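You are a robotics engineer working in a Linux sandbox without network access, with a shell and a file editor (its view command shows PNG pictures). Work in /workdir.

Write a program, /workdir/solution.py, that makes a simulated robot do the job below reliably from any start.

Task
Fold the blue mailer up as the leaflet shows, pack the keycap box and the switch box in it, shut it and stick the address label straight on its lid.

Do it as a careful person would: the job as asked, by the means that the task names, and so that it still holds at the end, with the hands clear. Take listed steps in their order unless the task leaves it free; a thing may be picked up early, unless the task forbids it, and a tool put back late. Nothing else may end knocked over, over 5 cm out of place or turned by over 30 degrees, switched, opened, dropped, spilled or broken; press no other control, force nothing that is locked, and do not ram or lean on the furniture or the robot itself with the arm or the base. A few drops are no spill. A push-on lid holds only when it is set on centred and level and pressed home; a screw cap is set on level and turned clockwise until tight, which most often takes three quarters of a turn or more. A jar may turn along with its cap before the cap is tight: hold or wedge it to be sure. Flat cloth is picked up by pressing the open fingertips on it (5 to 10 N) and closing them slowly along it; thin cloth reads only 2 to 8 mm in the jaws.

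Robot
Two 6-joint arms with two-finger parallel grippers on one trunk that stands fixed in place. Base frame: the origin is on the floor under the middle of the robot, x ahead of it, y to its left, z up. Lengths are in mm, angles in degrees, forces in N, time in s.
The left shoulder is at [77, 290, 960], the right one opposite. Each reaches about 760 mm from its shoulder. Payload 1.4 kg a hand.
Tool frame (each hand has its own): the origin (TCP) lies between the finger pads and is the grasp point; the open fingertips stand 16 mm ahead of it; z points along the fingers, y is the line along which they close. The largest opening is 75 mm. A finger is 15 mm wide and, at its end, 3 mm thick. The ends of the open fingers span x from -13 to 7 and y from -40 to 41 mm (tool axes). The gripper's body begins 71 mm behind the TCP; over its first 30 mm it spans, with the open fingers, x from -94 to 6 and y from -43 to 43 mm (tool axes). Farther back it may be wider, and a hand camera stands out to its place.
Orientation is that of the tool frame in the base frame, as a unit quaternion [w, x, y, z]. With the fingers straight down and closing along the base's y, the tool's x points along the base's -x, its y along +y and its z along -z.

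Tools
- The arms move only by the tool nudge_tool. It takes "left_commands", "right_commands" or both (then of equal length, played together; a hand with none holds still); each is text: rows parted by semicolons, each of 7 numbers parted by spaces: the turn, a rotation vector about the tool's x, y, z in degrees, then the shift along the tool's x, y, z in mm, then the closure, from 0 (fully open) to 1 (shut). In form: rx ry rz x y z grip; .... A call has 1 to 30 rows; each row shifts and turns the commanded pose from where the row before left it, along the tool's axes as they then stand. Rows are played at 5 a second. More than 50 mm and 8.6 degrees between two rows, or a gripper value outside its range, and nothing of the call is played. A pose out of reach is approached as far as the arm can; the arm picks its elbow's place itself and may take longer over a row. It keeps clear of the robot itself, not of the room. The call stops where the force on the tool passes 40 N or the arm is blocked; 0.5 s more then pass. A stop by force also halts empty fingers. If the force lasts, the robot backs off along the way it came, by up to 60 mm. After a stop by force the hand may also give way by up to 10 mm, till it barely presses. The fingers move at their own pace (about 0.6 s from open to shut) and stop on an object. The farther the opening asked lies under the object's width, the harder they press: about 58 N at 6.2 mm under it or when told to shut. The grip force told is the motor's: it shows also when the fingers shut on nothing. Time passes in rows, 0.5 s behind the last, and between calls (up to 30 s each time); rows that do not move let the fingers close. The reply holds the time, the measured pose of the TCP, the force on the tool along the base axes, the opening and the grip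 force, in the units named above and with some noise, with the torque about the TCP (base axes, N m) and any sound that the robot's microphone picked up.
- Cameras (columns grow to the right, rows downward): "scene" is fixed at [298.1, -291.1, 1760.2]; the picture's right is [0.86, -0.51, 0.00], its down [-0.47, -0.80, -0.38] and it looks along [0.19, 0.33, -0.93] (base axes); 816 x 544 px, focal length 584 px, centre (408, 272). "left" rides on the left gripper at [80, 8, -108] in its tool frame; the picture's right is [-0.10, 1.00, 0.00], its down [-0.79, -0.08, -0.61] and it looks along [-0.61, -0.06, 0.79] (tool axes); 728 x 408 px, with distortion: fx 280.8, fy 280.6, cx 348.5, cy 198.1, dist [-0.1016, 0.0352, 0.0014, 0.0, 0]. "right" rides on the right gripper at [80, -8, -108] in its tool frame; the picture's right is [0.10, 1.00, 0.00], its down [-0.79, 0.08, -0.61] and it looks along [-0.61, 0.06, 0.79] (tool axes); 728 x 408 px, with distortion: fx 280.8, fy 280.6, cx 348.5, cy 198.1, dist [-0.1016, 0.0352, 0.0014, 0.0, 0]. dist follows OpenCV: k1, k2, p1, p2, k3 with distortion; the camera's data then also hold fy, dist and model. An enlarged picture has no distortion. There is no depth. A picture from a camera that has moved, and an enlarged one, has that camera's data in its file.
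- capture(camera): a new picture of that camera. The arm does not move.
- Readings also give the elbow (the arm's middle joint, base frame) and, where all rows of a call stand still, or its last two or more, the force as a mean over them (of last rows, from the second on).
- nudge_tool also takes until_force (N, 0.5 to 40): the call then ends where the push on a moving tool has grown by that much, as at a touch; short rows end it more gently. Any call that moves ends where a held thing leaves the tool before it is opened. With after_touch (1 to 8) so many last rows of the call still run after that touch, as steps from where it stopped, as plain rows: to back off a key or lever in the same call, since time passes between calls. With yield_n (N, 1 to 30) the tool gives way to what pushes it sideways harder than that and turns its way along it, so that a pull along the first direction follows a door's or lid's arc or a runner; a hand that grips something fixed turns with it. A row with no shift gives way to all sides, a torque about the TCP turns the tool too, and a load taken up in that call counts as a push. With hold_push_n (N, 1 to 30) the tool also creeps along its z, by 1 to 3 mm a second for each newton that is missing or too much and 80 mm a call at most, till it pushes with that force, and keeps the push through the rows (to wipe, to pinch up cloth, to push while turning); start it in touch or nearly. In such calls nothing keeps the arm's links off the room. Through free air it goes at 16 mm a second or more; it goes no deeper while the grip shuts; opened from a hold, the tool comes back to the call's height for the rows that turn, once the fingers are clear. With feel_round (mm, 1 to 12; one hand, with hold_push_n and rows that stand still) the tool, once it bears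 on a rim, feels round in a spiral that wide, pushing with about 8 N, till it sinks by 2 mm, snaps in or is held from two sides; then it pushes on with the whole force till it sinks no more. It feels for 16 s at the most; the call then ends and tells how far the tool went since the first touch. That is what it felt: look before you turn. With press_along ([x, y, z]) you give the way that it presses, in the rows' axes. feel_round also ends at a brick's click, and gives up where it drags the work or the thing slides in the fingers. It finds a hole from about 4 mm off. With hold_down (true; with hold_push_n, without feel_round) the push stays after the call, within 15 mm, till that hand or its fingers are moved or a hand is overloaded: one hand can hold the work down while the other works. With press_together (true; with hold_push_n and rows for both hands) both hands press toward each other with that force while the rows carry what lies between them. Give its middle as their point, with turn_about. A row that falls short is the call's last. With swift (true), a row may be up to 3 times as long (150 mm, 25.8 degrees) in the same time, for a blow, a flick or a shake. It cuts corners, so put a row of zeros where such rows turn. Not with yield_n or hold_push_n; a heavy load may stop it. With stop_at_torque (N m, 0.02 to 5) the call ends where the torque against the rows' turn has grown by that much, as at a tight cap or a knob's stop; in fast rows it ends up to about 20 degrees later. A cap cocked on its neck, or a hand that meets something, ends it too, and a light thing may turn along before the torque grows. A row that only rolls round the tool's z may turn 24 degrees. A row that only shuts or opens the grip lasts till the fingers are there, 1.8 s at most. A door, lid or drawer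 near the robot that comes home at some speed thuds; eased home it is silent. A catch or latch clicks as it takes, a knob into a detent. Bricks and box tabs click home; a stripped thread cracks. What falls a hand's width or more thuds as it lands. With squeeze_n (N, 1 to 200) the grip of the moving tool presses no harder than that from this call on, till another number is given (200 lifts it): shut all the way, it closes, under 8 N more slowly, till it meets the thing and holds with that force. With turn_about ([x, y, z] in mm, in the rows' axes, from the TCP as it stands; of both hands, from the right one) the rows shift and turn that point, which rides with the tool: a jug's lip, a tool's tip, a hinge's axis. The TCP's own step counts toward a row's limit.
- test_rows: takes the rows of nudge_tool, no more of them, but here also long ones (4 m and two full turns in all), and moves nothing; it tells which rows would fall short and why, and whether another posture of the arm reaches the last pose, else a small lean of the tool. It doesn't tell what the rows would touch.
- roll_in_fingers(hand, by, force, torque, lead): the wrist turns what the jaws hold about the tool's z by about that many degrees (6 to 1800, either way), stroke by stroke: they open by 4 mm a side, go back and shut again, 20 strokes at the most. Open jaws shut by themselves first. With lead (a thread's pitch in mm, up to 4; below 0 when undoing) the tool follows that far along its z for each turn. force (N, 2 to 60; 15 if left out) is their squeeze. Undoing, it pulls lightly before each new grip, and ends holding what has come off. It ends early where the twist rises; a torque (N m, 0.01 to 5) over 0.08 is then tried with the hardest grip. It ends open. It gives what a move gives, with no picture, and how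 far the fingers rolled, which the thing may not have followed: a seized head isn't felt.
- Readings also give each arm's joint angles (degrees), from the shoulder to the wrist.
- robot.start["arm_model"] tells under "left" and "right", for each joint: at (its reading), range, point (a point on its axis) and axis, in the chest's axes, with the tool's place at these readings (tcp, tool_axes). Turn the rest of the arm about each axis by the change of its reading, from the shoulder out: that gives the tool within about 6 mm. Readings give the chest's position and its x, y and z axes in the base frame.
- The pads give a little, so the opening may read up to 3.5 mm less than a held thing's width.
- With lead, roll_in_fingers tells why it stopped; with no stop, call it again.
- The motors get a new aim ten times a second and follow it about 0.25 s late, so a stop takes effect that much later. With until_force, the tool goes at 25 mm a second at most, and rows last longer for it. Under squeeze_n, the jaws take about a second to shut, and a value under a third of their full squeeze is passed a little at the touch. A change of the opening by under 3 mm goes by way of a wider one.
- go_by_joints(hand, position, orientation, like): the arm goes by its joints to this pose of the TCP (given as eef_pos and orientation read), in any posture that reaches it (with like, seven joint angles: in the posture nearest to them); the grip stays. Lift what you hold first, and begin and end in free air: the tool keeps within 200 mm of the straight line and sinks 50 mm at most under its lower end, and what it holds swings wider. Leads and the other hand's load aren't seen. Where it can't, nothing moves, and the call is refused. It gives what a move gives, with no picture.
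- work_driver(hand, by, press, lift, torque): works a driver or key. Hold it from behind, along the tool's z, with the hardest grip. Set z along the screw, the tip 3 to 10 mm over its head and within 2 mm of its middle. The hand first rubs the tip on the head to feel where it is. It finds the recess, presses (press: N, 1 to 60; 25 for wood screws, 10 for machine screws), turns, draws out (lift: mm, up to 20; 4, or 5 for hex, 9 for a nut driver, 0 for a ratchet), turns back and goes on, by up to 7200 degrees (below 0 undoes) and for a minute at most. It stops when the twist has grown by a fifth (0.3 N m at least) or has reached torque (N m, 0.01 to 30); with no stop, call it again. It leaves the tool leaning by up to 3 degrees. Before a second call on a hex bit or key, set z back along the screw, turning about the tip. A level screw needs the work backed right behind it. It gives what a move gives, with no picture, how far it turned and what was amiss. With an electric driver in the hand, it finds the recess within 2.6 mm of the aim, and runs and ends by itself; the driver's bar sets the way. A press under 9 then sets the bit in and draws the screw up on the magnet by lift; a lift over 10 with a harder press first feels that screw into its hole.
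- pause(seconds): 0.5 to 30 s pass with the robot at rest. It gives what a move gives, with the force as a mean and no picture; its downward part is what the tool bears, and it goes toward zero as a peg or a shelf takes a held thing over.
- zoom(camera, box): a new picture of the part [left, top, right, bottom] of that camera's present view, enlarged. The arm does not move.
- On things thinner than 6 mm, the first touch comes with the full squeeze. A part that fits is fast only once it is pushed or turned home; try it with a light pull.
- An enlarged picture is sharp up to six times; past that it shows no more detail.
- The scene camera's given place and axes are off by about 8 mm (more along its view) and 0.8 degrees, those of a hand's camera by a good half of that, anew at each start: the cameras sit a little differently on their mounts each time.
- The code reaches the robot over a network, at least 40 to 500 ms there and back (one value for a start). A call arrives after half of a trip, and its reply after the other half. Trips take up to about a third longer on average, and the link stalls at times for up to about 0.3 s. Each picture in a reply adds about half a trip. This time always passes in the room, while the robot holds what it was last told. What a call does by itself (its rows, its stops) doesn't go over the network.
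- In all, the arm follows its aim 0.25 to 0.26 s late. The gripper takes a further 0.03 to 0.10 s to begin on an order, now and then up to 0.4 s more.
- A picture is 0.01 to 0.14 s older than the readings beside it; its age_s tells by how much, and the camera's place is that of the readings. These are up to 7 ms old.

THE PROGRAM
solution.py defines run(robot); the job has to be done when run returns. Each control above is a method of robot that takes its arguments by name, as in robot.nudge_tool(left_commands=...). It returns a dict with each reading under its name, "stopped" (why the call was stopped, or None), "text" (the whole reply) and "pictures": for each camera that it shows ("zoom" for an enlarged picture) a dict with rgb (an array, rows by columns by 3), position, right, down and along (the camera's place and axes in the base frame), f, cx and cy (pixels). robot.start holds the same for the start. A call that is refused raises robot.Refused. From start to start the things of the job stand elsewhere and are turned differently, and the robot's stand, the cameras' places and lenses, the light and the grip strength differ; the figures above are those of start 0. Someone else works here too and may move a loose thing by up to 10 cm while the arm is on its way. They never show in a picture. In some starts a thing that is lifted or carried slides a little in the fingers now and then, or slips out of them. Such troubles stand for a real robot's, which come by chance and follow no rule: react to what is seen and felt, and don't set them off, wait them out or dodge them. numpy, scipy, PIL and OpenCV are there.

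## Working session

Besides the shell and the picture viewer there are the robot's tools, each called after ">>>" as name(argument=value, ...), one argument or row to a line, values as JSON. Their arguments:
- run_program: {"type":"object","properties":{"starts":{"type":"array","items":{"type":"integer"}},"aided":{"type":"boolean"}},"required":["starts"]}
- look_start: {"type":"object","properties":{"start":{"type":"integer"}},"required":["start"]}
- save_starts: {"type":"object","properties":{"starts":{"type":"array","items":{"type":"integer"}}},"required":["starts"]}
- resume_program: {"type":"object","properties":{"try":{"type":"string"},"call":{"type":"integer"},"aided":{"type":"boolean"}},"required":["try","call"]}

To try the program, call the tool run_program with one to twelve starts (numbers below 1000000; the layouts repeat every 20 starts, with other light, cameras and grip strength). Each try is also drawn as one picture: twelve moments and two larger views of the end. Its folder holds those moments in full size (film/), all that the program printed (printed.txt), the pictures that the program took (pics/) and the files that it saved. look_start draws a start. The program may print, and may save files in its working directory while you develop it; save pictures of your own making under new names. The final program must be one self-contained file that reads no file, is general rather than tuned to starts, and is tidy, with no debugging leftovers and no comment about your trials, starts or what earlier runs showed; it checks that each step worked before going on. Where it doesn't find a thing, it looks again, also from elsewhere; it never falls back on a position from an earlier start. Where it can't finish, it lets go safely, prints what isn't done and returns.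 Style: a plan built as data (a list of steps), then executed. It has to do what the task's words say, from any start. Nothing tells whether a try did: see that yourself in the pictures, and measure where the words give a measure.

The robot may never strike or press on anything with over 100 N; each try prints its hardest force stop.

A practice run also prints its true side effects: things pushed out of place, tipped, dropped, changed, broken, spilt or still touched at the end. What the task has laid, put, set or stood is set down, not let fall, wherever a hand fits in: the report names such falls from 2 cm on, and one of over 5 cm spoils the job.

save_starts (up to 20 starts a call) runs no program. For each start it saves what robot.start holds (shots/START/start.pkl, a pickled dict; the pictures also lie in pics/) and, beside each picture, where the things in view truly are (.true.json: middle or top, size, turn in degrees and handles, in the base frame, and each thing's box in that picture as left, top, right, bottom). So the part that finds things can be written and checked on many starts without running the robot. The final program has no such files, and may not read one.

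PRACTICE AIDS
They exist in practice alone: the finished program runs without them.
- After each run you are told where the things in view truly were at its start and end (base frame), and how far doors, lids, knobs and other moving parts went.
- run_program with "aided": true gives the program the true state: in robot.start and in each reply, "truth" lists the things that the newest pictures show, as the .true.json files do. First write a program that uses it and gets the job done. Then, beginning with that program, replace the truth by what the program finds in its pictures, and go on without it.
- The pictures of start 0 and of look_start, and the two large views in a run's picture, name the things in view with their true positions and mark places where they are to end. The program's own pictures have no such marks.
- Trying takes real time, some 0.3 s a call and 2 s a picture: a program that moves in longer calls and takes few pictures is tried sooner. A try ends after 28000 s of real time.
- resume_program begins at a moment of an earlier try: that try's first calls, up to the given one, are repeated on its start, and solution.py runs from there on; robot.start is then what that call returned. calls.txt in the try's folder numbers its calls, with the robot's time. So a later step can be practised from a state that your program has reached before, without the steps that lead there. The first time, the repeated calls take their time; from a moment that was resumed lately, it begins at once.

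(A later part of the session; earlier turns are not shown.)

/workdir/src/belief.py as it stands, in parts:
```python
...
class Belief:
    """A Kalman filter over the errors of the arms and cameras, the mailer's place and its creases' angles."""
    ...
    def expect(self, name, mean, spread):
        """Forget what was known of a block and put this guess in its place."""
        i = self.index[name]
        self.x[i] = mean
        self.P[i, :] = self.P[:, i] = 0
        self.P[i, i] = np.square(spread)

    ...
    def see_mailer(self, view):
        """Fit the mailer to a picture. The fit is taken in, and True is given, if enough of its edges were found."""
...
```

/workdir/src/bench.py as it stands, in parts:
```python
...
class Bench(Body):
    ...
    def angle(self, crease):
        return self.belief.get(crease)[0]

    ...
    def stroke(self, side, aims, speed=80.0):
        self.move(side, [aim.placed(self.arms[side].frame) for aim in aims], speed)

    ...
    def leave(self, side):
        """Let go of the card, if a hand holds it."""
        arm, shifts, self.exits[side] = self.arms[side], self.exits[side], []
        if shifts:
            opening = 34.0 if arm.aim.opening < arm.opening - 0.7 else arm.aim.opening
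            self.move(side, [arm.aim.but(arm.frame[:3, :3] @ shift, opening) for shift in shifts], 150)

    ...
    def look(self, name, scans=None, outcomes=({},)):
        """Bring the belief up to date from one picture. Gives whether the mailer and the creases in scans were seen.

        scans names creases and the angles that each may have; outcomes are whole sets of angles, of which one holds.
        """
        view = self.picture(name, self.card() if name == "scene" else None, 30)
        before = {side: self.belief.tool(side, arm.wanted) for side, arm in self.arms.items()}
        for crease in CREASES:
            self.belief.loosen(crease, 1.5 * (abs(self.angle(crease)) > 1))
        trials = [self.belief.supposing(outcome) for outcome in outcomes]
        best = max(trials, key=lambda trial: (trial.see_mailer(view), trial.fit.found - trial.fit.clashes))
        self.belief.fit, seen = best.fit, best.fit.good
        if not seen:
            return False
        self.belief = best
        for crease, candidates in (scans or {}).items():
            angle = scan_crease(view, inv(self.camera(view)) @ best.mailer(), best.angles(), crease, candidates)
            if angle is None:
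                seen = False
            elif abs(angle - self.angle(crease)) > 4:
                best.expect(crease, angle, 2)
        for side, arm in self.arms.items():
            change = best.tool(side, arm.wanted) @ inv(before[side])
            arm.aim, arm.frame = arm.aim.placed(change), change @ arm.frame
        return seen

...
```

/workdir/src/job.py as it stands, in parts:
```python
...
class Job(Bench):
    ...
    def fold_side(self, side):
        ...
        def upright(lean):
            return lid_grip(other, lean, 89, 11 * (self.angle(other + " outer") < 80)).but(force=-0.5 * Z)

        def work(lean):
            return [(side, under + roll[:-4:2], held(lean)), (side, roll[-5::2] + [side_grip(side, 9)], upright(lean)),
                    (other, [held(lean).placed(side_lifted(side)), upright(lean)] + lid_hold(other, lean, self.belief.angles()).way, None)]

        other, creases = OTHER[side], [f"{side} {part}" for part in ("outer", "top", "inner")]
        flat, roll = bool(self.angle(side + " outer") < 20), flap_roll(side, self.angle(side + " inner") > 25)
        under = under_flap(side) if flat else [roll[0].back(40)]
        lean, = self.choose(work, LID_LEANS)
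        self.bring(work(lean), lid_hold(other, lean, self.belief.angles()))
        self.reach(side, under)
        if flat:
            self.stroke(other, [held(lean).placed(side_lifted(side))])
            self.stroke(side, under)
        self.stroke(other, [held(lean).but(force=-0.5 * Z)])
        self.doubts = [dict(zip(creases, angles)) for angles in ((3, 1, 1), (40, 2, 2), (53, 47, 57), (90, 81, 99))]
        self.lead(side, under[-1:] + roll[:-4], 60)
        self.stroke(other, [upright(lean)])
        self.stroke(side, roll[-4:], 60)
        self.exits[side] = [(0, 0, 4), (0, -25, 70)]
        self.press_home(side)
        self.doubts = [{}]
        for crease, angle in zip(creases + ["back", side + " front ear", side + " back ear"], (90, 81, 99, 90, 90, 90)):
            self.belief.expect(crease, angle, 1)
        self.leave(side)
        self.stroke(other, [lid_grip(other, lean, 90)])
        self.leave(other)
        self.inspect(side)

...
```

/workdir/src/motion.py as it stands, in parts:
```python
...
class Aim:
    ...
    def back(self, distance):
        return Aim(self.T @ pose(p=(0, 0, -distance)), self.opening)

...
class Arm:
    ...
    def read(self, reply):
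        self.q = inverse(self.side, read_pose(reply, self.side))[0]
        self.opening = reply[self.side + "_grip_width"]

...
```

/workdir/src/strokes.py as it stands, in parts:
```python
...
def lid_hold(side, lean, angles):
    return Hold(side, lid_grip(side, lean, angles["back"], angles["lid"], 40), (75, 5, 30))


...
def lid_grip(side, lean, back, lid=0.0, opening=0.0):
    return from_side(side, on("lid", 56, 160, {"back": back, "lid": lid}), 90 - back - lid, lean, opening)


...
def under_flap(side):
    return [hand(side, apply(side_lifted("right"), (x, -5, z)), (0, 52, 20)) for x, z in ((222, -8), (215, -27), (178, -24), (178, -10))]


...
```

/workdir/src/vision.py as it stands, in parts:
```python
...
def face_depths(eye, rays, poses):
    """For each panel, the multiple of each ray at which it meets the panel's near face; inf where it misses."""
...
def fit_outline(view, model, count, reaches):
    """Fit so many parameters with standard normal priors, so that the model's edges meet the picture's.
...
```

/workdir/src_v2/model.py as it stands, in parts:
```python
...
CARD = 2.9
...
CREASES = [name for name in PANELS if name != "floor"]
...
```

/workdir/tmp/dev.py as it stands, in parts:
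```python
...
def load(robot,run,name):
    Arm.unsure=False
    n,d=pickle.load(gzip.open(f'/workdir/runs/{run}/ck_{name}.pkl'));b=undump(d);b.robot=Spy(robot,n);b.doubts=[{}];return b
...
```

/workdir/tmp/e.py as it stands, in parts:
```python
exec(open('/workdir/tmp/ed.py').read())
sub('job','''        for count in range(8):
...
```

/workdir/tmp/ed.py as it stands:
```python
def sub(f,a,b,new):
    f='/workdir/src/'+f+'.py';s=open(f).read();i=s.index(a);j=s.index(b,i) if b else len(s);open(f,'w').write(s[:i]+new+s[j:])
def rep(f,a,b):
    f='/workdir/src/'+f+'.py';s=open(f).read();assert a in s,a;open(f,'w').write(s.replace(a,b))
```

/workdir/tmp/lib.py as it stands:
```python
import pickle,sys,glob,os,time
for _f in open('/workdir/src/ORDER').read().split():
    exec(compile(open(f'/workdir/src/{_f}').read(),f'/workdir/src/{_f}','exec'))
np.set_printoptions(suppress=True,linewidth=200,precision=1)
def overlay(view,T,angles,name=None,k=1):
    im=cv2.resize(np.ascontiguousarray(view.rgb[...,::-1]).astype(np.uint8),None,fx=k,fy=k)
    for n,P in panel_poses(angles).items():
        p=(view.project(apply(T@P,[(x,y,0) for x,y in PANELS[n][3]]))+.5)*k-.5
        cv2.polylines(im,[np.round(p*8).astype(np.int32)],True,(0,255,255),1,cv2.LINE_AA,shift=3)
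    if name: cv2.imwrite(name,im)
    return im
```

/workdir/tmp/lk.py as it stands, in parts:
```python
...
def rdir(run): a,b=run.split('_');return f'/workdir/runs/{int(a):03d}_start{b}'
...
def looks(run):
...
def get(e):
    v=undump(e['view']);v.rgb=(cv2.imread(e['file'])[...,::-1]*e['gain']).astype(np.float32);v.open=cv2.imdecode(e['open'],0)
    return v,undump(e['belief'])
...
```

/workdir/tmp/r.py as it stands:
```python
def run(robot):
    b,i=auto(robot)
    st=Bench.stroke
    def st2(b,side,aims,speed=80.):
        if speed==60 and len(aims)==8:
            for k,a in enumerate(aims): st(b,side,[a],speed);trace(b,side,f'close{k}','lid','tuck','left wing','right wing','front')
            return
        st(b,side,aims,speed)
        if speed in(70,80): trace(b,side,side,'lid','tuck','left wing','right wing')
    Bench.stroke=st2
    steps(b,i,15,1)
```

View /workdir/tmp/a.png

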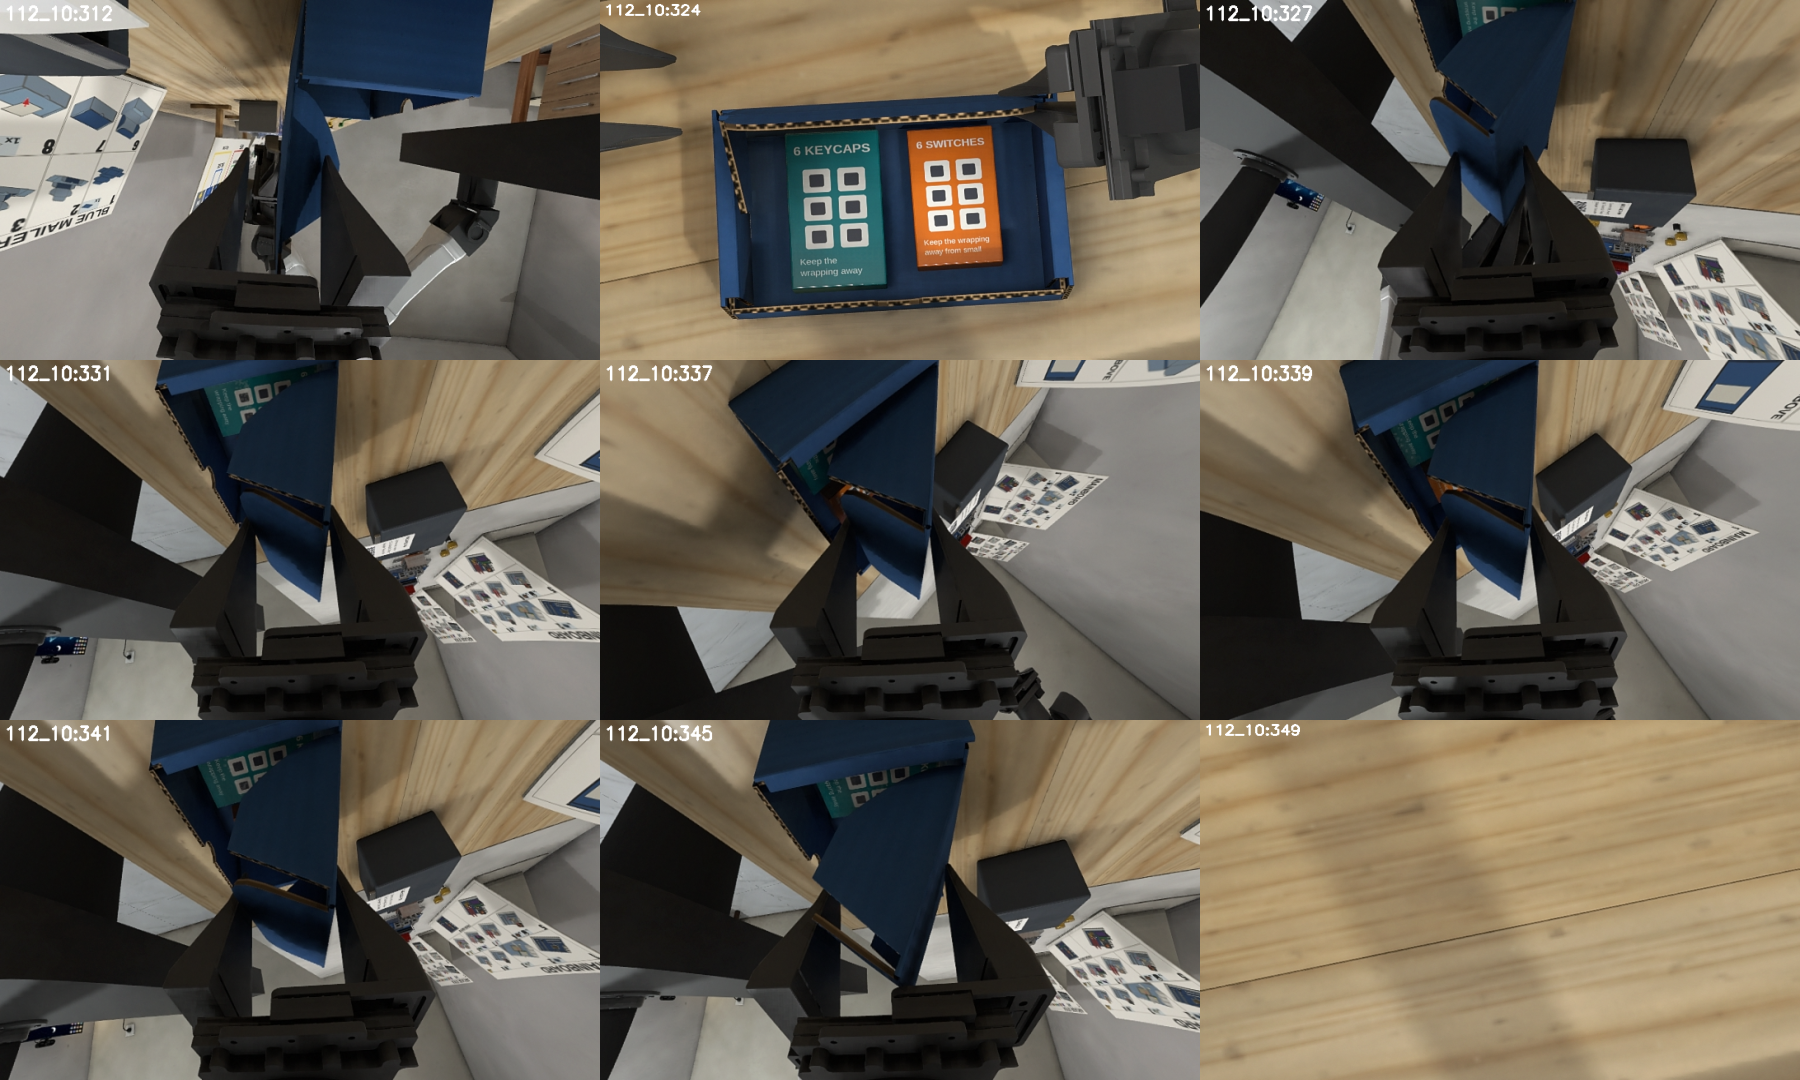

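```bash
cd /workdir; cat src/belief.py; sed -n '/^def is_blue/,$p' src/vision.py; sed -n '/^def find_box/,$p' src/find.py; grep -n "^def \|^class " src/vision.py src/find.py src/kin.py | cut -d: -f3 | tr '\n' ';'
```

```text
# ---------------------------------------------------------------- what is known of the robot and the mailer

LINK_MASSES = (1.2, 0.9, 0.45, 0.4, 0.6)


def gravity_torque(side, q):
    T, at, along = forward(side, q)
    places = np.array([(at[1] + at[2]) / 2, (at[2] + at[3]) / 2, (at[3] + at[4]) / 2, at[4], apply(T, (-44, 0, -90))])
    moments = cross(places - at[:, None], np.outer(LINK_MASSES, -9.81e-3 * Z)) @ along[..., None]
    return np.triu(moments[..., 0], -1).sum(1)


USUAL_TORQUE = gravity_torque("left", (30, 30, 90, 50, 90, 0))


class Belief:
    """A Kalman filter over the errors of the arms and cameras, the mailer's place and its creases' angles."""

    def __init__(self):
        blocks = {"scene": ([0] * 6, [9, 9, 12, 0.8, 0.8, 0.8]), "mailer": ([0] * 3, [30, 30, 6])}
        blocks.update({name: ([0], [0.05]) for name in CREASES})
        for side in SIGN:
            blocks[side + " offset"] = ([0] * 6, [1.5, 1.5, 1.5, 2, 2, 2])
            blocks[side + " sag"] = ([0, 0.05, 0.25, 0.2, 0, 0], [0.01, 0.1, 0.2, 0.5, 0.5, 0.01])
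            blocks[side + " base"] = ([0] * 6, [7, 7, 5, 0.6, 0.6, 0.1])
            blocks[side + " mount"] = ([0] * 6, [3, 3, 4.5, 0.35, 0.35, 0.35])
        ends = np.cumsum([len(mean) for mean, _ in blocks.values()])
        self.index = {name: np.arange(end - len(blocks[name][0]), end) for name, end in zip(blocks, ends)}
        self.x = np.concatenate([mean for mean, _ in blocks.values()]).astype(float)
        self.P = np.diag(np.concatenate([spread for _, spread in blocks.values()]) ** 2)
        self.fit = None

    def get(self, name, x=None):
        return (self.x if x is None else x)[self.index[name]]

    def expect(self, name, mean, spread):
        """Forget what was known of a block and put this guess in its place."""
        i = self.index[name]
        self.x[i] = mean
        self.P[i, :] = self.P[:, i] = 0
        self.P[i, i] = np.square(spread)

    def supposing(self, angles):
        """A copy in which some creases have about these angles."""
        other = copy.deepcopy(self)
        for crease, angle in angles.items():
            other.expect(crease, angle, 7)
        return other

    def loosen(self, name, spread):
        i = self.index[name]
        self.P[i, i] += np.square(spread)

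    def spread(self, name):
        return np.sqrt(self.P[self.index[name], self.index[name]])

    def mailer(self, x=None):
        return standing(self.get("mailer", x))

    def angles(self, x=None):
        return {name: self.get(name, x)[0] for name in CREASES}

    def base(self, side, x=None):
        foot = pose(p=FOOT[side])
        return foot @ twist(self.get(side + " base", x)) @ inv(foot)

    def bend(self, side, torque, x=None):
        return self.get(side + " offset", x) + self.get(side + " sag", x) * torque

    def tool(self, side, q, x=None, torque=None):
        """The true tool pose at the joint readings q."""
        torque = gravity_torque(side, q) if torque is None else torque
        return self.base(side, x) @ forward(side, q + self.bend(side, torque, x))[0]

    def joints(self, side, T):
        """The joint readings at which the tool truly is at T."""
        q = inverse(side, inv(self.base(side)) @ T)[0]
        return q - self.bend(side, gravity_torque(side, q))

    def camera(self, view):
        """A function from the state to the true pose of the camera that took a picture."""
        name, q = view.name, view.q
        if name == "scene":
            return lambda x=None: view.told @ twist(self.get("scene", x))
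        mount, torque = inv(forward(name, q)[0]) @ view.told, gravity_torque(name, q)
        return lambda x=None: self.tool(name, q, x, torque) @ mount @ twist(self.get(name + " mount", x))

    def jacobian(self, measure):
        here = measure(self.x)
        return np.stack([(measure(self.x + 0.01 * e) - here) / 0.01 for e in np.eye(len(self.x))], 1)

    def observe(self, miss, noise):
        """Take in that miss(state) is zero but for noise; False if that is too unlikely."""
        H, off = self.jacobian(miss), miss(self.x)
        sureness = np.linalg.inv(H @ self.P @ H.T + np.eye(len(H)) * noise ** 2)
        if off @ sureness @ off > 16:
            return False
        gain = self.P @ H.T @ sureness
        self.x, self.P = self.x - gain @ off, self.P - gain @ H @ self.P
        return True

    def see_mailer(self, view):
        """Fit the mailer to a picture. The fit is taken in, and True is given, if enough of its edges were found."""
        camera = self.camera(view)
        T = inv(camera()) @ self.mailer()
        loose = [crease for crease in CREASES if self.spread(crease) > 0.3]
        creases = np.array([self.index[crease][0] for crease in loose], int)

        def measure(x):
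            D = inv(T) @ inv(camera(x)) @ self.mailer(x)
            return np.r_[D[:3, 3], rotvec(D[:3, :3]), (x - self.x)[creases]]

        H = self.jacobian(measure)
        play = [0.2] * 3 + [0.1] * 3 if view.name == "scene" else [0.8] * 3 + [0.2] * 3
        S = H @ self.P @ H.T + np.diag(np.square(play + [0.02] * len(loose)))
        L, angles = np.linalg.cholesky(S), self.angles()

        def model(u):
            y = L @ u
            return T @ twist(y), {**angles, **dict(zip(loose, self.x[creases] + y[6:]))}

        doubt = 2.5 * np.sqrt(np.diag(S)).max() * view.focal[0] / np.linalg.norm(T[:3, 3])
        reaches = [reach for reach in (60, 36, 22, 14) if reach < 1.5 * doubt] + [8, 5, 3]
        u, cov, self.fit = fit_outline(view, model, len(S), reaches)
        if not self.fit.good:
            return False
        gain = self.P @ H.T @ np.linalg.inv(S)
        self.x = self.x + gain @ L @ u
        self.P = self.P - gain @ (S - L @ cov @ L.T) @ gain.T
        self.P = (self.P + self.P.T) / 2
        return True
def is_blue(rgb):
    over_red, over_green = chroma(rgb)
    return (over_red > 0.42) & (over_green > 0.17)


def is_wood(rgb):
    over_red, over_green = chroma(rgb)
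    return (over_red < -0.2) & (over_red > -1.0) & (over_green < -0.13) & (over_green - over_red < 0.4)


def is_teal(rgb):
    over_red, over_green = chroma(rgb)
    return (over_red - over_green > 0.4) & (over_green < 0.17) & (over_green > -0.3)


def is_orange(rgb):
    over_red, over_green = chroma(rgb)
    return (over_green - over_red > 0.38) & (over_red < -0.8)


def is_white(rgb):
    return (np.abs(chroma(rgb)[0]) < 0.25) & (rgb[..., 2] > 1.15 * WOOD[2])


def face_depths(eye, rays, poses):
    """For each panel, the multiple of each ray at which it meets the panel's near face; inf where it misses."""
    depths = []
    for number, P in enumerate(poses.values()):
        start, along = (eye - P[:3, 3]) @ P[:3, :3], rays @ P[:3, :3]
        depth = (np.sign(start[2]) * CARD / 2 - start[2]) / (along[..., 2] + 1e-9)
        depths.append(np.where((depth > 0) & (panel_at(start + depth[..., None] * along) == number), depth, np.inf))
    return np.array(depths)


def outline_points(view, T, angles, parts=tuple(PANELS)):
    """The edge samples at which the camera should see blue card end, against the table or a cut edge.

    Gives their indices among the parts' samples, their pixels and the normals that point away from the blue.
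    """
    poses, eye = panel_poses(angles), inv(T)[:3, 3]
    points = np.concatenate([apply(poses[name], EDGES[name][0]) for name in parts])
    tangents = np.concatenate([EDGES[name][1] @ poses[name][:3, :3].T for name in parts])
    cut = np.concatenate([EDGES[name][2] for name in parts])
    owner = np.repeat([list(PANELS).index(name) for name in parts], [len(EDGES[name][2]) for name in parts])
    rays = points - eye
    distance = np.linalg.norm(rays, axis=1)
    pixel = np.maximum(distance / view.focal[0], 0.3)
    across = np.cross(tangents, rays)
    square = np.linalg.norm(across, axis=1) / distance
    across /= (square * distance + 1e-9)[:, None]
    thickness = np.repeat(points[1::2] - points[::2], 2, axis=0)
    to_twin = (thickness * across).sum(1) * np.tile([1, -1], len(points) // 2)
    across *= np.where(to_twin < 0, -1, 1)[:, None]
    cut_shows = cut & ((np.cross(tangents, thickness) * rays).sum(1) < 0)

    depths = face_depths(eye, rays + np.array([-5, -2, 2, 5])[:, None, None] * pixel[:, None] * across, poses)
    blue = np.isfinite(depths).any(0)
    depths[owner, :, np.arange(len(points))] = np.inf
    hidden = (1 - depths.min((0, 1))) * distance > 5
    on_cut = cut_shows & blue[:2].all(0) & ((np.abs(to_twin) > 3 * pixel) | ~blue[2:].any(0))
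    on_rim = ~cut_shows & ~blue[:2].any(0) & (blue[3] | ~cut)

    here = view.project(apply(T, points))
    keep = np.flatnonzero((on_cut | on_rim) & ~hidden & (square > 0.3) & view.shows(here[None])[0])
    normals = view.project(apply(T, (points + across * np.where(on_cut, 1, -1)[:, None])[keep])) - here[keep]
    return keep, here[keep], normals / (np.linalg.norm(normals, axis=1, keepdims=True) + 1e-9)


def find_edges(view, pixels, normals, reach):
    """How far along each normal the nearest step from blue to brown lies; nan where there is none."""
    if not len(pixels):
        return np.zeros(0)
    steps = np.arange(-reach - 4, reach + 4.1, 0.5)
    line = pixels[:, None] + steps[:, None] * normals[:, None]
    line = sum(view.sample(line + aside * normals[:, None, ::-1] * (1, -1)) for aside in (-3, 0, 3)) / 3
    blue, brown, red = is_blue(line), chroma(line)[0] < -0.18, line[..., 0]
    count = len(steps) - 16

    def part(values, shift):
        return values[:, 8 + shift:8 + shift + count]

    low, mid, high = (part(red, shift + 2) - part(red, shift - 2) for shift in (-1, 0, 1))
    good = ((part(blue, -8) | part(blue, -5)) & (part(brown, 8) | part(brown, 5) | part(brown, 3)) & (mid >= low) & (mid > high)
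            & (mid > 0.3 * (part(red, 7) - part(red, -7))) & (mid > 8))
    shifts = steps[8:8 + count] + 0.25 * (high - low) / np.maximum(2 * mid - low - high, 1e-3)
    best = np.where(good, np.abs(shifts), np.inf).argmin(1)
    rows = np.arange(len(pixels))
    return np.where(good[rows, best], shifts[rows, best], np.nan)


class Fit:
    """How many edge samples were found in a picture, and how many clash with it: they lie on bare wood or amid the blue."""

    def __init__(self, view, pixels, normals, found):
        self.found, self.clashes = found.sum(), 0
        if not found.all():
            line = view.sample(pixels[~found, None] + np.arange(-6, 7, 3)[:, None] * normals[~found, None])
            self.clashes = (is_wood(line[:, :2]).all(1) | is_blue(line).all(1)).sum()
        self.good = self.found >= max(30, min(0.5 * len(found), 5.5 * self.clashes))
        self.wrong = self.clashes > max(30, self.found)


def fit_outline(view, model, count, reaches):
    """Fit so many parameters with standard normal priors, so that the model's edges meet the picture's.

    model(x) gives the mailer's pose in the camera and the creases' angles.
    Gives x, its covariance and the Fit.
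    """
    x, queue = np.zeros(count), [reach for reach in reaches for _ in range(5)]
    while queue:
        reach = queue.pop(0)
        chosen, pixels, normals = outline_points(view, *model(x))
        targets = pixels + find_edges(view, pixels, normals, reach)[:, None] * normals

        def misses(x):
            T, angles = model(x)
            points = np.concatenate([apply(T @ P, EDGES[name][0]) for name, P in panel_poses(angles).items()])
            return np.nan_to_num(((view.project(points[chosen]) - targets) * normals).sum(1), nan=1e3)

        miss = misses(x)
        J = np.stack([(misses(x + 0.01 * e) - miss) / 0.01 for e in np.eye(count)], 1)
        dx = np.zeros(count)
        for scale in np.array([1, 0.7, 0.5, 0.4, 0.35, 0.35]) * reach:
            weight = 1 / (1 + ((miss + J @ dx) / scale) ** 2) ** 2 / (1.4 * scale) ** 2
            H = J.T @ (J * weight[:, None]) + np.eye(count)
            dx = -np.linalg.solve(H, J.T @ (weight * miss) + x)
        x = x + dx
        if np.abs(J @ dx).max(initial=0) < 0.1 * reach:
            queue = [shorter for shorter in queue if shorter < reach]
    return x, np.linalg.inv(H), Fit(view, pixels, normals, np.abs(misses(x)) < 2)


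def scan_crease(view, T, angles, crease, candidates):
    """The candidate angle of a crease that explains most of the picture's edges; None if its panel shows at none."""
    scale = view.focal[0] / np.linalg.norm(T[:3, 3])
    own = np.concatenate([[name == crease or name.endswith(crease + " ear")] * len(EDGES[name][0]) for name in PANELS])
    scores, counts = [], []
    for angle in candidates:
        chosen, pixels, normals = outline_points(view, T, {**angles, crease: angle})
        found = np.isfinite(find_edges(view, pixels, normals, max(2, round(1.5 * scale))))
        crowding = np.maximum(1 - cdist(pixels[found], pixels[found]) / (6 * scale), 0).sum(1)
        scores.append((1 / crowding).sum() - 0.4 * (~found).sum())
        counts.append((found & own[chosen]).sum())
    best = ndimage.convolve1d(scores, (0.2, 0.6, 0.2)).argmax()
    return candidates[best] if counts[best] >= 4 else None


def twist(x):
    """A small pose from a shift and a rotation vector."""
    return pose(rot(x[3:6]), x[:3])
def find_box(view, camera, guess, name, span):
    """The pose of a box's top and the match."""
    size, coloured = BOXES[name]

    def evidence(rgb):
        mask = coloured(rgb).astype(np.uint8)
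        for contour in cv2.findContours(mask, cv2.RETR_EXTERNAL, cv2.CHAIN_APPROX_SIMPLE)[0]:
            cv2.fillConvexPoly(mask, cv2.convexHull(contour), 1)
        return 2.0 * mask - 1

    rough = search(view, camera, guess, evidence, [cuboid(size)], span, np.arange(-90, 90, 7.5), 3.0, 9)[0]
    return refine(view, camera, rough, evidence, [cuboid(size)])


def find_label(view, camera, guess, span, turns, on_feeder=False):
    """The pose of the label and the match."""
    ground = rectangle(*FEEDER[:2], y=LABEL_TO_FEEDER) if on_feeder else None

    def paper(rgb):
        return np.where(is_white(rgb), 1.0, np.where(is_wood(rgb), -0.5, -1.0))

    def shine(rgb):
        return np.log(cv2.morphologyEx(rgb.min(-1), cv2.MORPH_CLOSE, np.ones((7, 7))) / WOOD[2] + 0.5)

    rough, match = search(view, camera, guess, paper, [rectangle(*LABEL)], span, turns, 3.0, 9, ground)
    return refine(view, camera, rough, lambda rgb: shine(rgb) - 0.5, [rectangle(*LABEL)])[0], match


def find_fingertip(view, near, up):
    """The pixel of a dark fingertip's apex in front of blue card, near a guess; None if it isn't plain."""
    scale = view.focal[0] / 150
    across = np.array([-up[1], up[0]])
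    along, aside = np.arange(-22, 14, 0.1), np.arange(-18, 18, 0.1)
    pixels = near + scale * (along[:, None, None] * up + aside[None, :, None] * across)
    patch = cv2.GaussianBlur(view.sample(pixels), (0, 0), 1.5)
    blueness = patch[..., 2] - patch[..., 0]
    finger = chroma(patch)[0] < 0.62 * np.median(chroma(patch[-100:])[0])
    _, blobs = cv2.connectedComponents(cv2.morphologyEx(finger.astype(np.uint8), cv2.MORPH_OPEN, np.ones((7, 7))))
    roots = blobs[0][blobs[0] > 0]
    if not len(roots) or np.median(blueness[-100:]) < 15:
        return None
    rows, columns = np.nonzero(blobs == np.bincount(roots).argmax())
    end = rows > rows.max() - 15
    if rows.max() > len(along) - 10 or np.ptp(columns[end]) > 50:
        return None
    return pixels[rows.max(), int(round(columns[end].mean()))]
class View;def chroma(rgb);def is_blue(rgb);def is_wood(rgb);def is_teal(rgb);def is_orange(rgb);def is_white(rgb);def face_depths(eye, rays, poses);def outline_points(view, T, angles, parts=tuple(PANELS));def find_edges(view, pixels, normals, reach);class Fit;def fit_outline(view, model, count, reaches);def scan_crease(view, T, angles, crease, candidates);def twist(x);def standing(site, height=CARD / 2);def site_of(T);def rectangle(width, depth, y=0.0, z=0.0);def cuboid(size);def plan_view(view, T, half, cell);def white_balance(view);def search(view, camera, guess, evidence, shapes, span, turns, cell, rim, ground=None);def refine(view, camera, guess, evidence, shapes);def find_mailer(view, camera, guess, angles, span, turns);def find_box(view, camera, guess, name, span);def find_label(view, camera, guess, span, turns, on_feeder=False);def find_fingertip(view, near, up);def sin(degrees);def cos(degrees);def unit(v);def rot(rotvec_deg);def rotvec(R);def cross(a, b);def pose(R=np.eye(3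), p=(0, 0, 0));def inv(T);def apply(T, points);def hinge(point, axis, degrees);def blend(A, B, s);def wrap(degrees, period=360.0);def forward(side, q);def inverse(side, T);def range_room(q);def read_pose(reply, side);
```

```bash
cd /workdir; FIT=1 W=640 C=3 python3 tmp/lk.py 112_10:303,324 105_10:189 105_4:317,332 105_18:178
```

```text
(no output)
```

View /workdir/tmp/a.png

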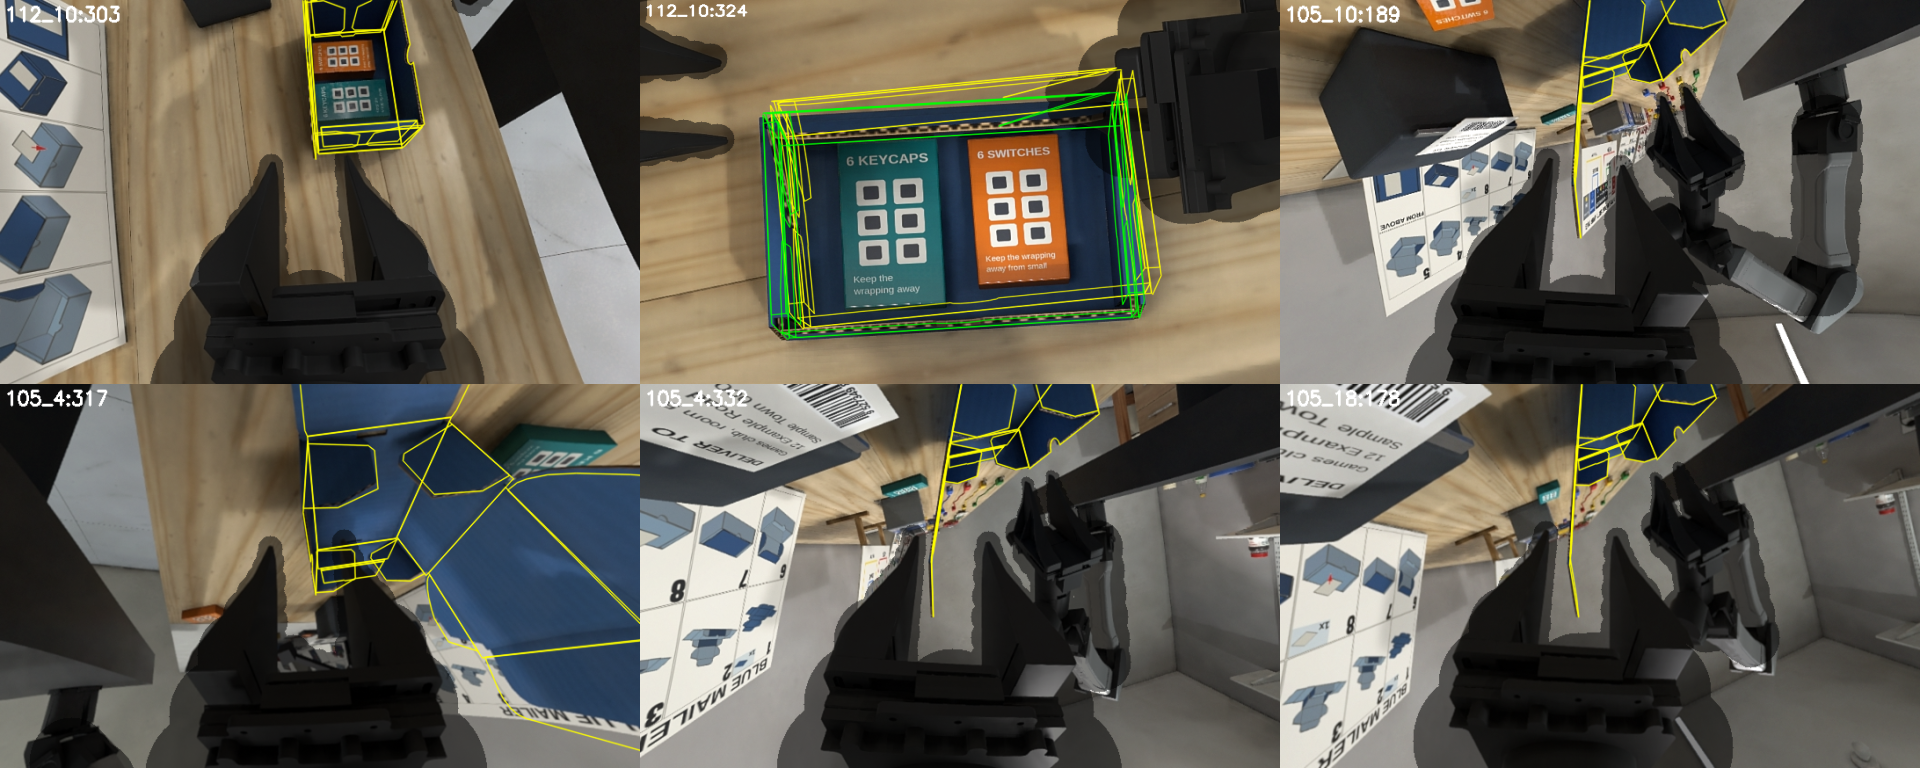

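```bash
cd /workdir; python3 - <<'E'
exec(open('tmp/ed.py').read())
rep('vision','''    depths = face_depths(eye, rays + np.array([-5, -2, 2, 5])[:, None, None] * pixel[:, None] * across, poses)
''','''    probes = np.array([-5 * pixel, -2 * pixel, 2 * pixel, 5 * pixel + CARD * ~cut])
    depths = face_depths(eye, rays + probes[..., None] * across, poses)
''')
rep('vision','& (blue[3] | ~cut)','& blue[3]')
rep('vision','''def fit_outline(view, model, count, reaches):
    """Fit so many parameters with standard normal priors, so that the model's edges meet the picture's.
''','''def fit_outline(view, model, x, reaches):
    """Fit parameters x with standard normal priors, so that the model's edges meet the picture's.
''')
rep('vision','x, queue = np.zeros(count), [','count, queue = len(x), [')
rep('vision','''        self.wrong = self.clashes > max(30, self.found)
''','''        self.wrong = self.clashes > max(30, self.found)
        self.score = self.found - 2 * self.clashes
''')
rep('belief','''        u, cov, self.fit = fit_outline(view, model, len(S), reaches)
''','''        fits = [fit_outline(view, model, np.zeros(len(S)), reaches)]
        if fits[0][2].score < 0.8 * fits[0][2].found:
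            shifts = H[:, self.index["mailer"]] @ [(9, -9, 0, 0), (0, 0, 9, -9), (0, 0, 0, 0)]
            fits += [fit_outline(view, model, start, reaches) for start in np.linalg.solve(L, shifts).T]
        u, cov, self.fit = max(fits, key=lambda fit: fit[2].score - fit[0] @ fit[0] / 2)
''')
rep('belief','''        self.fit = None
''','''        self.locked, self.fit = set(), None
''')
rep('belief','''    def loosen(self, name, spread):
        i = self.index[name]
        self.P[i, i] += np.square(spread)
''','''    def lock(self, crease, angle):
        self.expect(crease, angle, 0.05)
        self.locked.add(crease)

    def loosen(self, name, spread):
        if name not in self.locked:
            self.P[self.index[name], self.index[name]] += np.square(spread)
''')
rep('bench','(trial.see_mailer(view), trial.fit.found - trial.fit.clashes)','(trial.see_mailer(view), trial.fit.score)')
rep('job','''(90, 81, 99, 90, 90, 90)):
            self.belief.expect(crease, angle, 1)
        self.leave(side)
        self.stroke(other, [lid_grip(other, lean, 90)])
''','''(89.6, 83, 96, 90.5, 89.5, 89.5)):
            self.belief.lock(crease, angle)
        self.stroke(other, straightening(lean), 120)
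        self.belief.expect("lid", 0, 3)
        self.leave(side)
''')
rep('job','''        def work(lean):
            return [(side, under + roll[:-4:2]''','''        def straightening(lean):
            return [lid_grip(other, lean, 90, lid) for lid in ((-19, 0) if first else (0,))]

        def work(lean):
            return [(side, under + roll[:-4:2]''')
rep('job','upright(lean)] + lid_hold(other','upright(lean), *straightening(lean)] + lid_hold(other')
rep('job','11 * (self.angle(other + " outer") < 80))','11 * first)')
rep('job','''        under = under_flap(side) if flat else [roll[0].back(40)]
''','''        first, under = "back" not in self.belief.locked, under_flap(side) if flat else [roll[0].back(40)]
''')
E
sed -i 's/^    Arm.unsure=False/    Arm.unsure=False;Belief.locked=set()/' tmp/dev.py; cat tmp/lib.py | head -5
cat > tmp/q.py <<'E'
import sys,time;runs=sys.argv[1:];sys.argv=['x']
exec(open('/workdir/tmp/lk.py').read());Belief.locked=set()
for run in runs:
    E=looks(run);t0=time.time();n=0
    for l in open(rdir(run)+'/log.txt'):
        m=re.match(r'\s+(\d+) [lrs]( UNSEEN)? (\d+)-(\d+) (\S+) (err \S+)?',l)
        if not m or int(m[1]) not in E or int(m[1])<85: continue
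        k=int(m[1]);v,B=get(E[k])
        if B.get('back')[0]<50: continue
        for c in CREASES: B.loosen(c,1.5*(abs(B.get(c)[0])>1))
        ok=B.see_mailer(v);n+=1;t=E[k]['truth'].get('blue mailer')
        d=B.get('mailer')-eval(m[5])
        if m[2] or not ok or np.abs(d).max()>2: print(run,k,v.name,'was',m[2] or '',m[3],m[4],m[6],'now',ok,B.fit.found,B.fit.clashes,t and (B.get('mailer')-(*t['centre'][:2],t['yaw'])).round())
    print(run,n,time.time()-t0)
E
./mk tmp/r.py; export OMP_NUM_THREADS=1; (python3 tmp/q.py 112_10 108_10 105_4 105_18 > tmp/o1 &  python3 tmp/q.py 105_10 105_0 105_6 > tmp/o2; wait); cat tmp/o1 tmp/o2
```

```text
import pickle,sys,glob,os,time
for _f in open('/workdir/src/ORDER').read().split():
    exec(compile(open(f'/workdir/src/{_f}').read(),f'/workdir/src/{_f}','exec'))
np.set_printoptions(suppress=True,linewidth=200,precision=1)
def overlay(view,T,angles,name=None,k=1):
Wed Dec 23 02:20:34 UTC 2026
112_10 303 left was  UNSEEN 64 19 err 4,2,0 now False 63 16 [4. 2. 0.]
112_10 310 right was  95 2 err 11,1,0 now False 39 14 [13.  1.  0.]
112_10 316 left was  UNSEEN 27 9 err 12,-3,3 now False 20 14 [12. -3.  3.]
112_10 324 scene was  118 41 err 12,-0,-0 now True 157 7 [ 6. -1. -0.]
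112_10 349 scene was  UNSEEN 0 227 err 66,-271,-120 now False 0 198 [  66. -271. -120.]
112_10 5 5.165559768676758
108_10 8 1.094975471496582
105_4 317 left was  UNSEEN 67 15 err 5,7,-0 now True 67 12 [ 5.  7. -0.]
105_4 332 right was  UNSEEN 51 30 err 1,5,-0 now True 51 3 [ 1.  5. -0.]
105_4 22 8.979455947875977
105_18 109 right was  UNSEEN 125 23 err -2,-3,1 now False 125 23 [-2. -3.  1.]
105_18 120 right was  UNSEEN 118 25 err -1,-2,1 now True 119 21 [-3. -2.  1.]
105_18 128 left was  UNSEEN 67 25 err 1,1,-0 now False 65 22 [ 1.  1. -0.]
105_18 178 right was  UNSEEN 71 24 err -1,-3,1 now True 71 1 [-1. -2.  1.]
105_18 18 4.40797233581543
105_10 189 right was  UNSEEN 67 40 err 6,2,-0 now True 67 1 [ 6.  2. -0.]
105_10 253 scene was  UNSEEN 0 182 err 183,239,32 now False 0 192 [183. 239.  32.]
105_10 21 4.6261045932769775
105_0 314 right was  UNSEEN 122 30 err 2,-7,0 now False 122 30 [ 2. -7.  0.]
105_0 340 left was  UNSEEN 27 3 err 3,-3,0 now True 30 2 [ 2. -4.  0.]
105_0 363 right was  UNSEEN 36 21 err 2,-15,-0 now False 36 21 [  2. -15.  -0.]
105_0 382 right was  UNSEEN 32 13 err 2,-6,1 now False 32 7 [ 2. -6.  1.]
105_0 448 right was  102 6 err 1,-8,0 now True 65 8 [ -2. -11.  -1.]
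105_0 23 15.216310024261475
105_6 215 left was  UNSEEN 35 7 err 5,5,0 now False 36 7 [5. 5. 0.]
105_6 221 right was  UNSEEN 151 3 err 4,5,0 now True 153 3 [4. 5. 0.]
105_6 225 left was  UNSEEN 89 24 err 2,4,0 now False 86 24 [2. 4. 0.]
105_6 278 left was  UNSEEN 51 23 err 4,3,0 now True 144 9 [3. 2. 0.]
105_6 24 11.263267755508423
```

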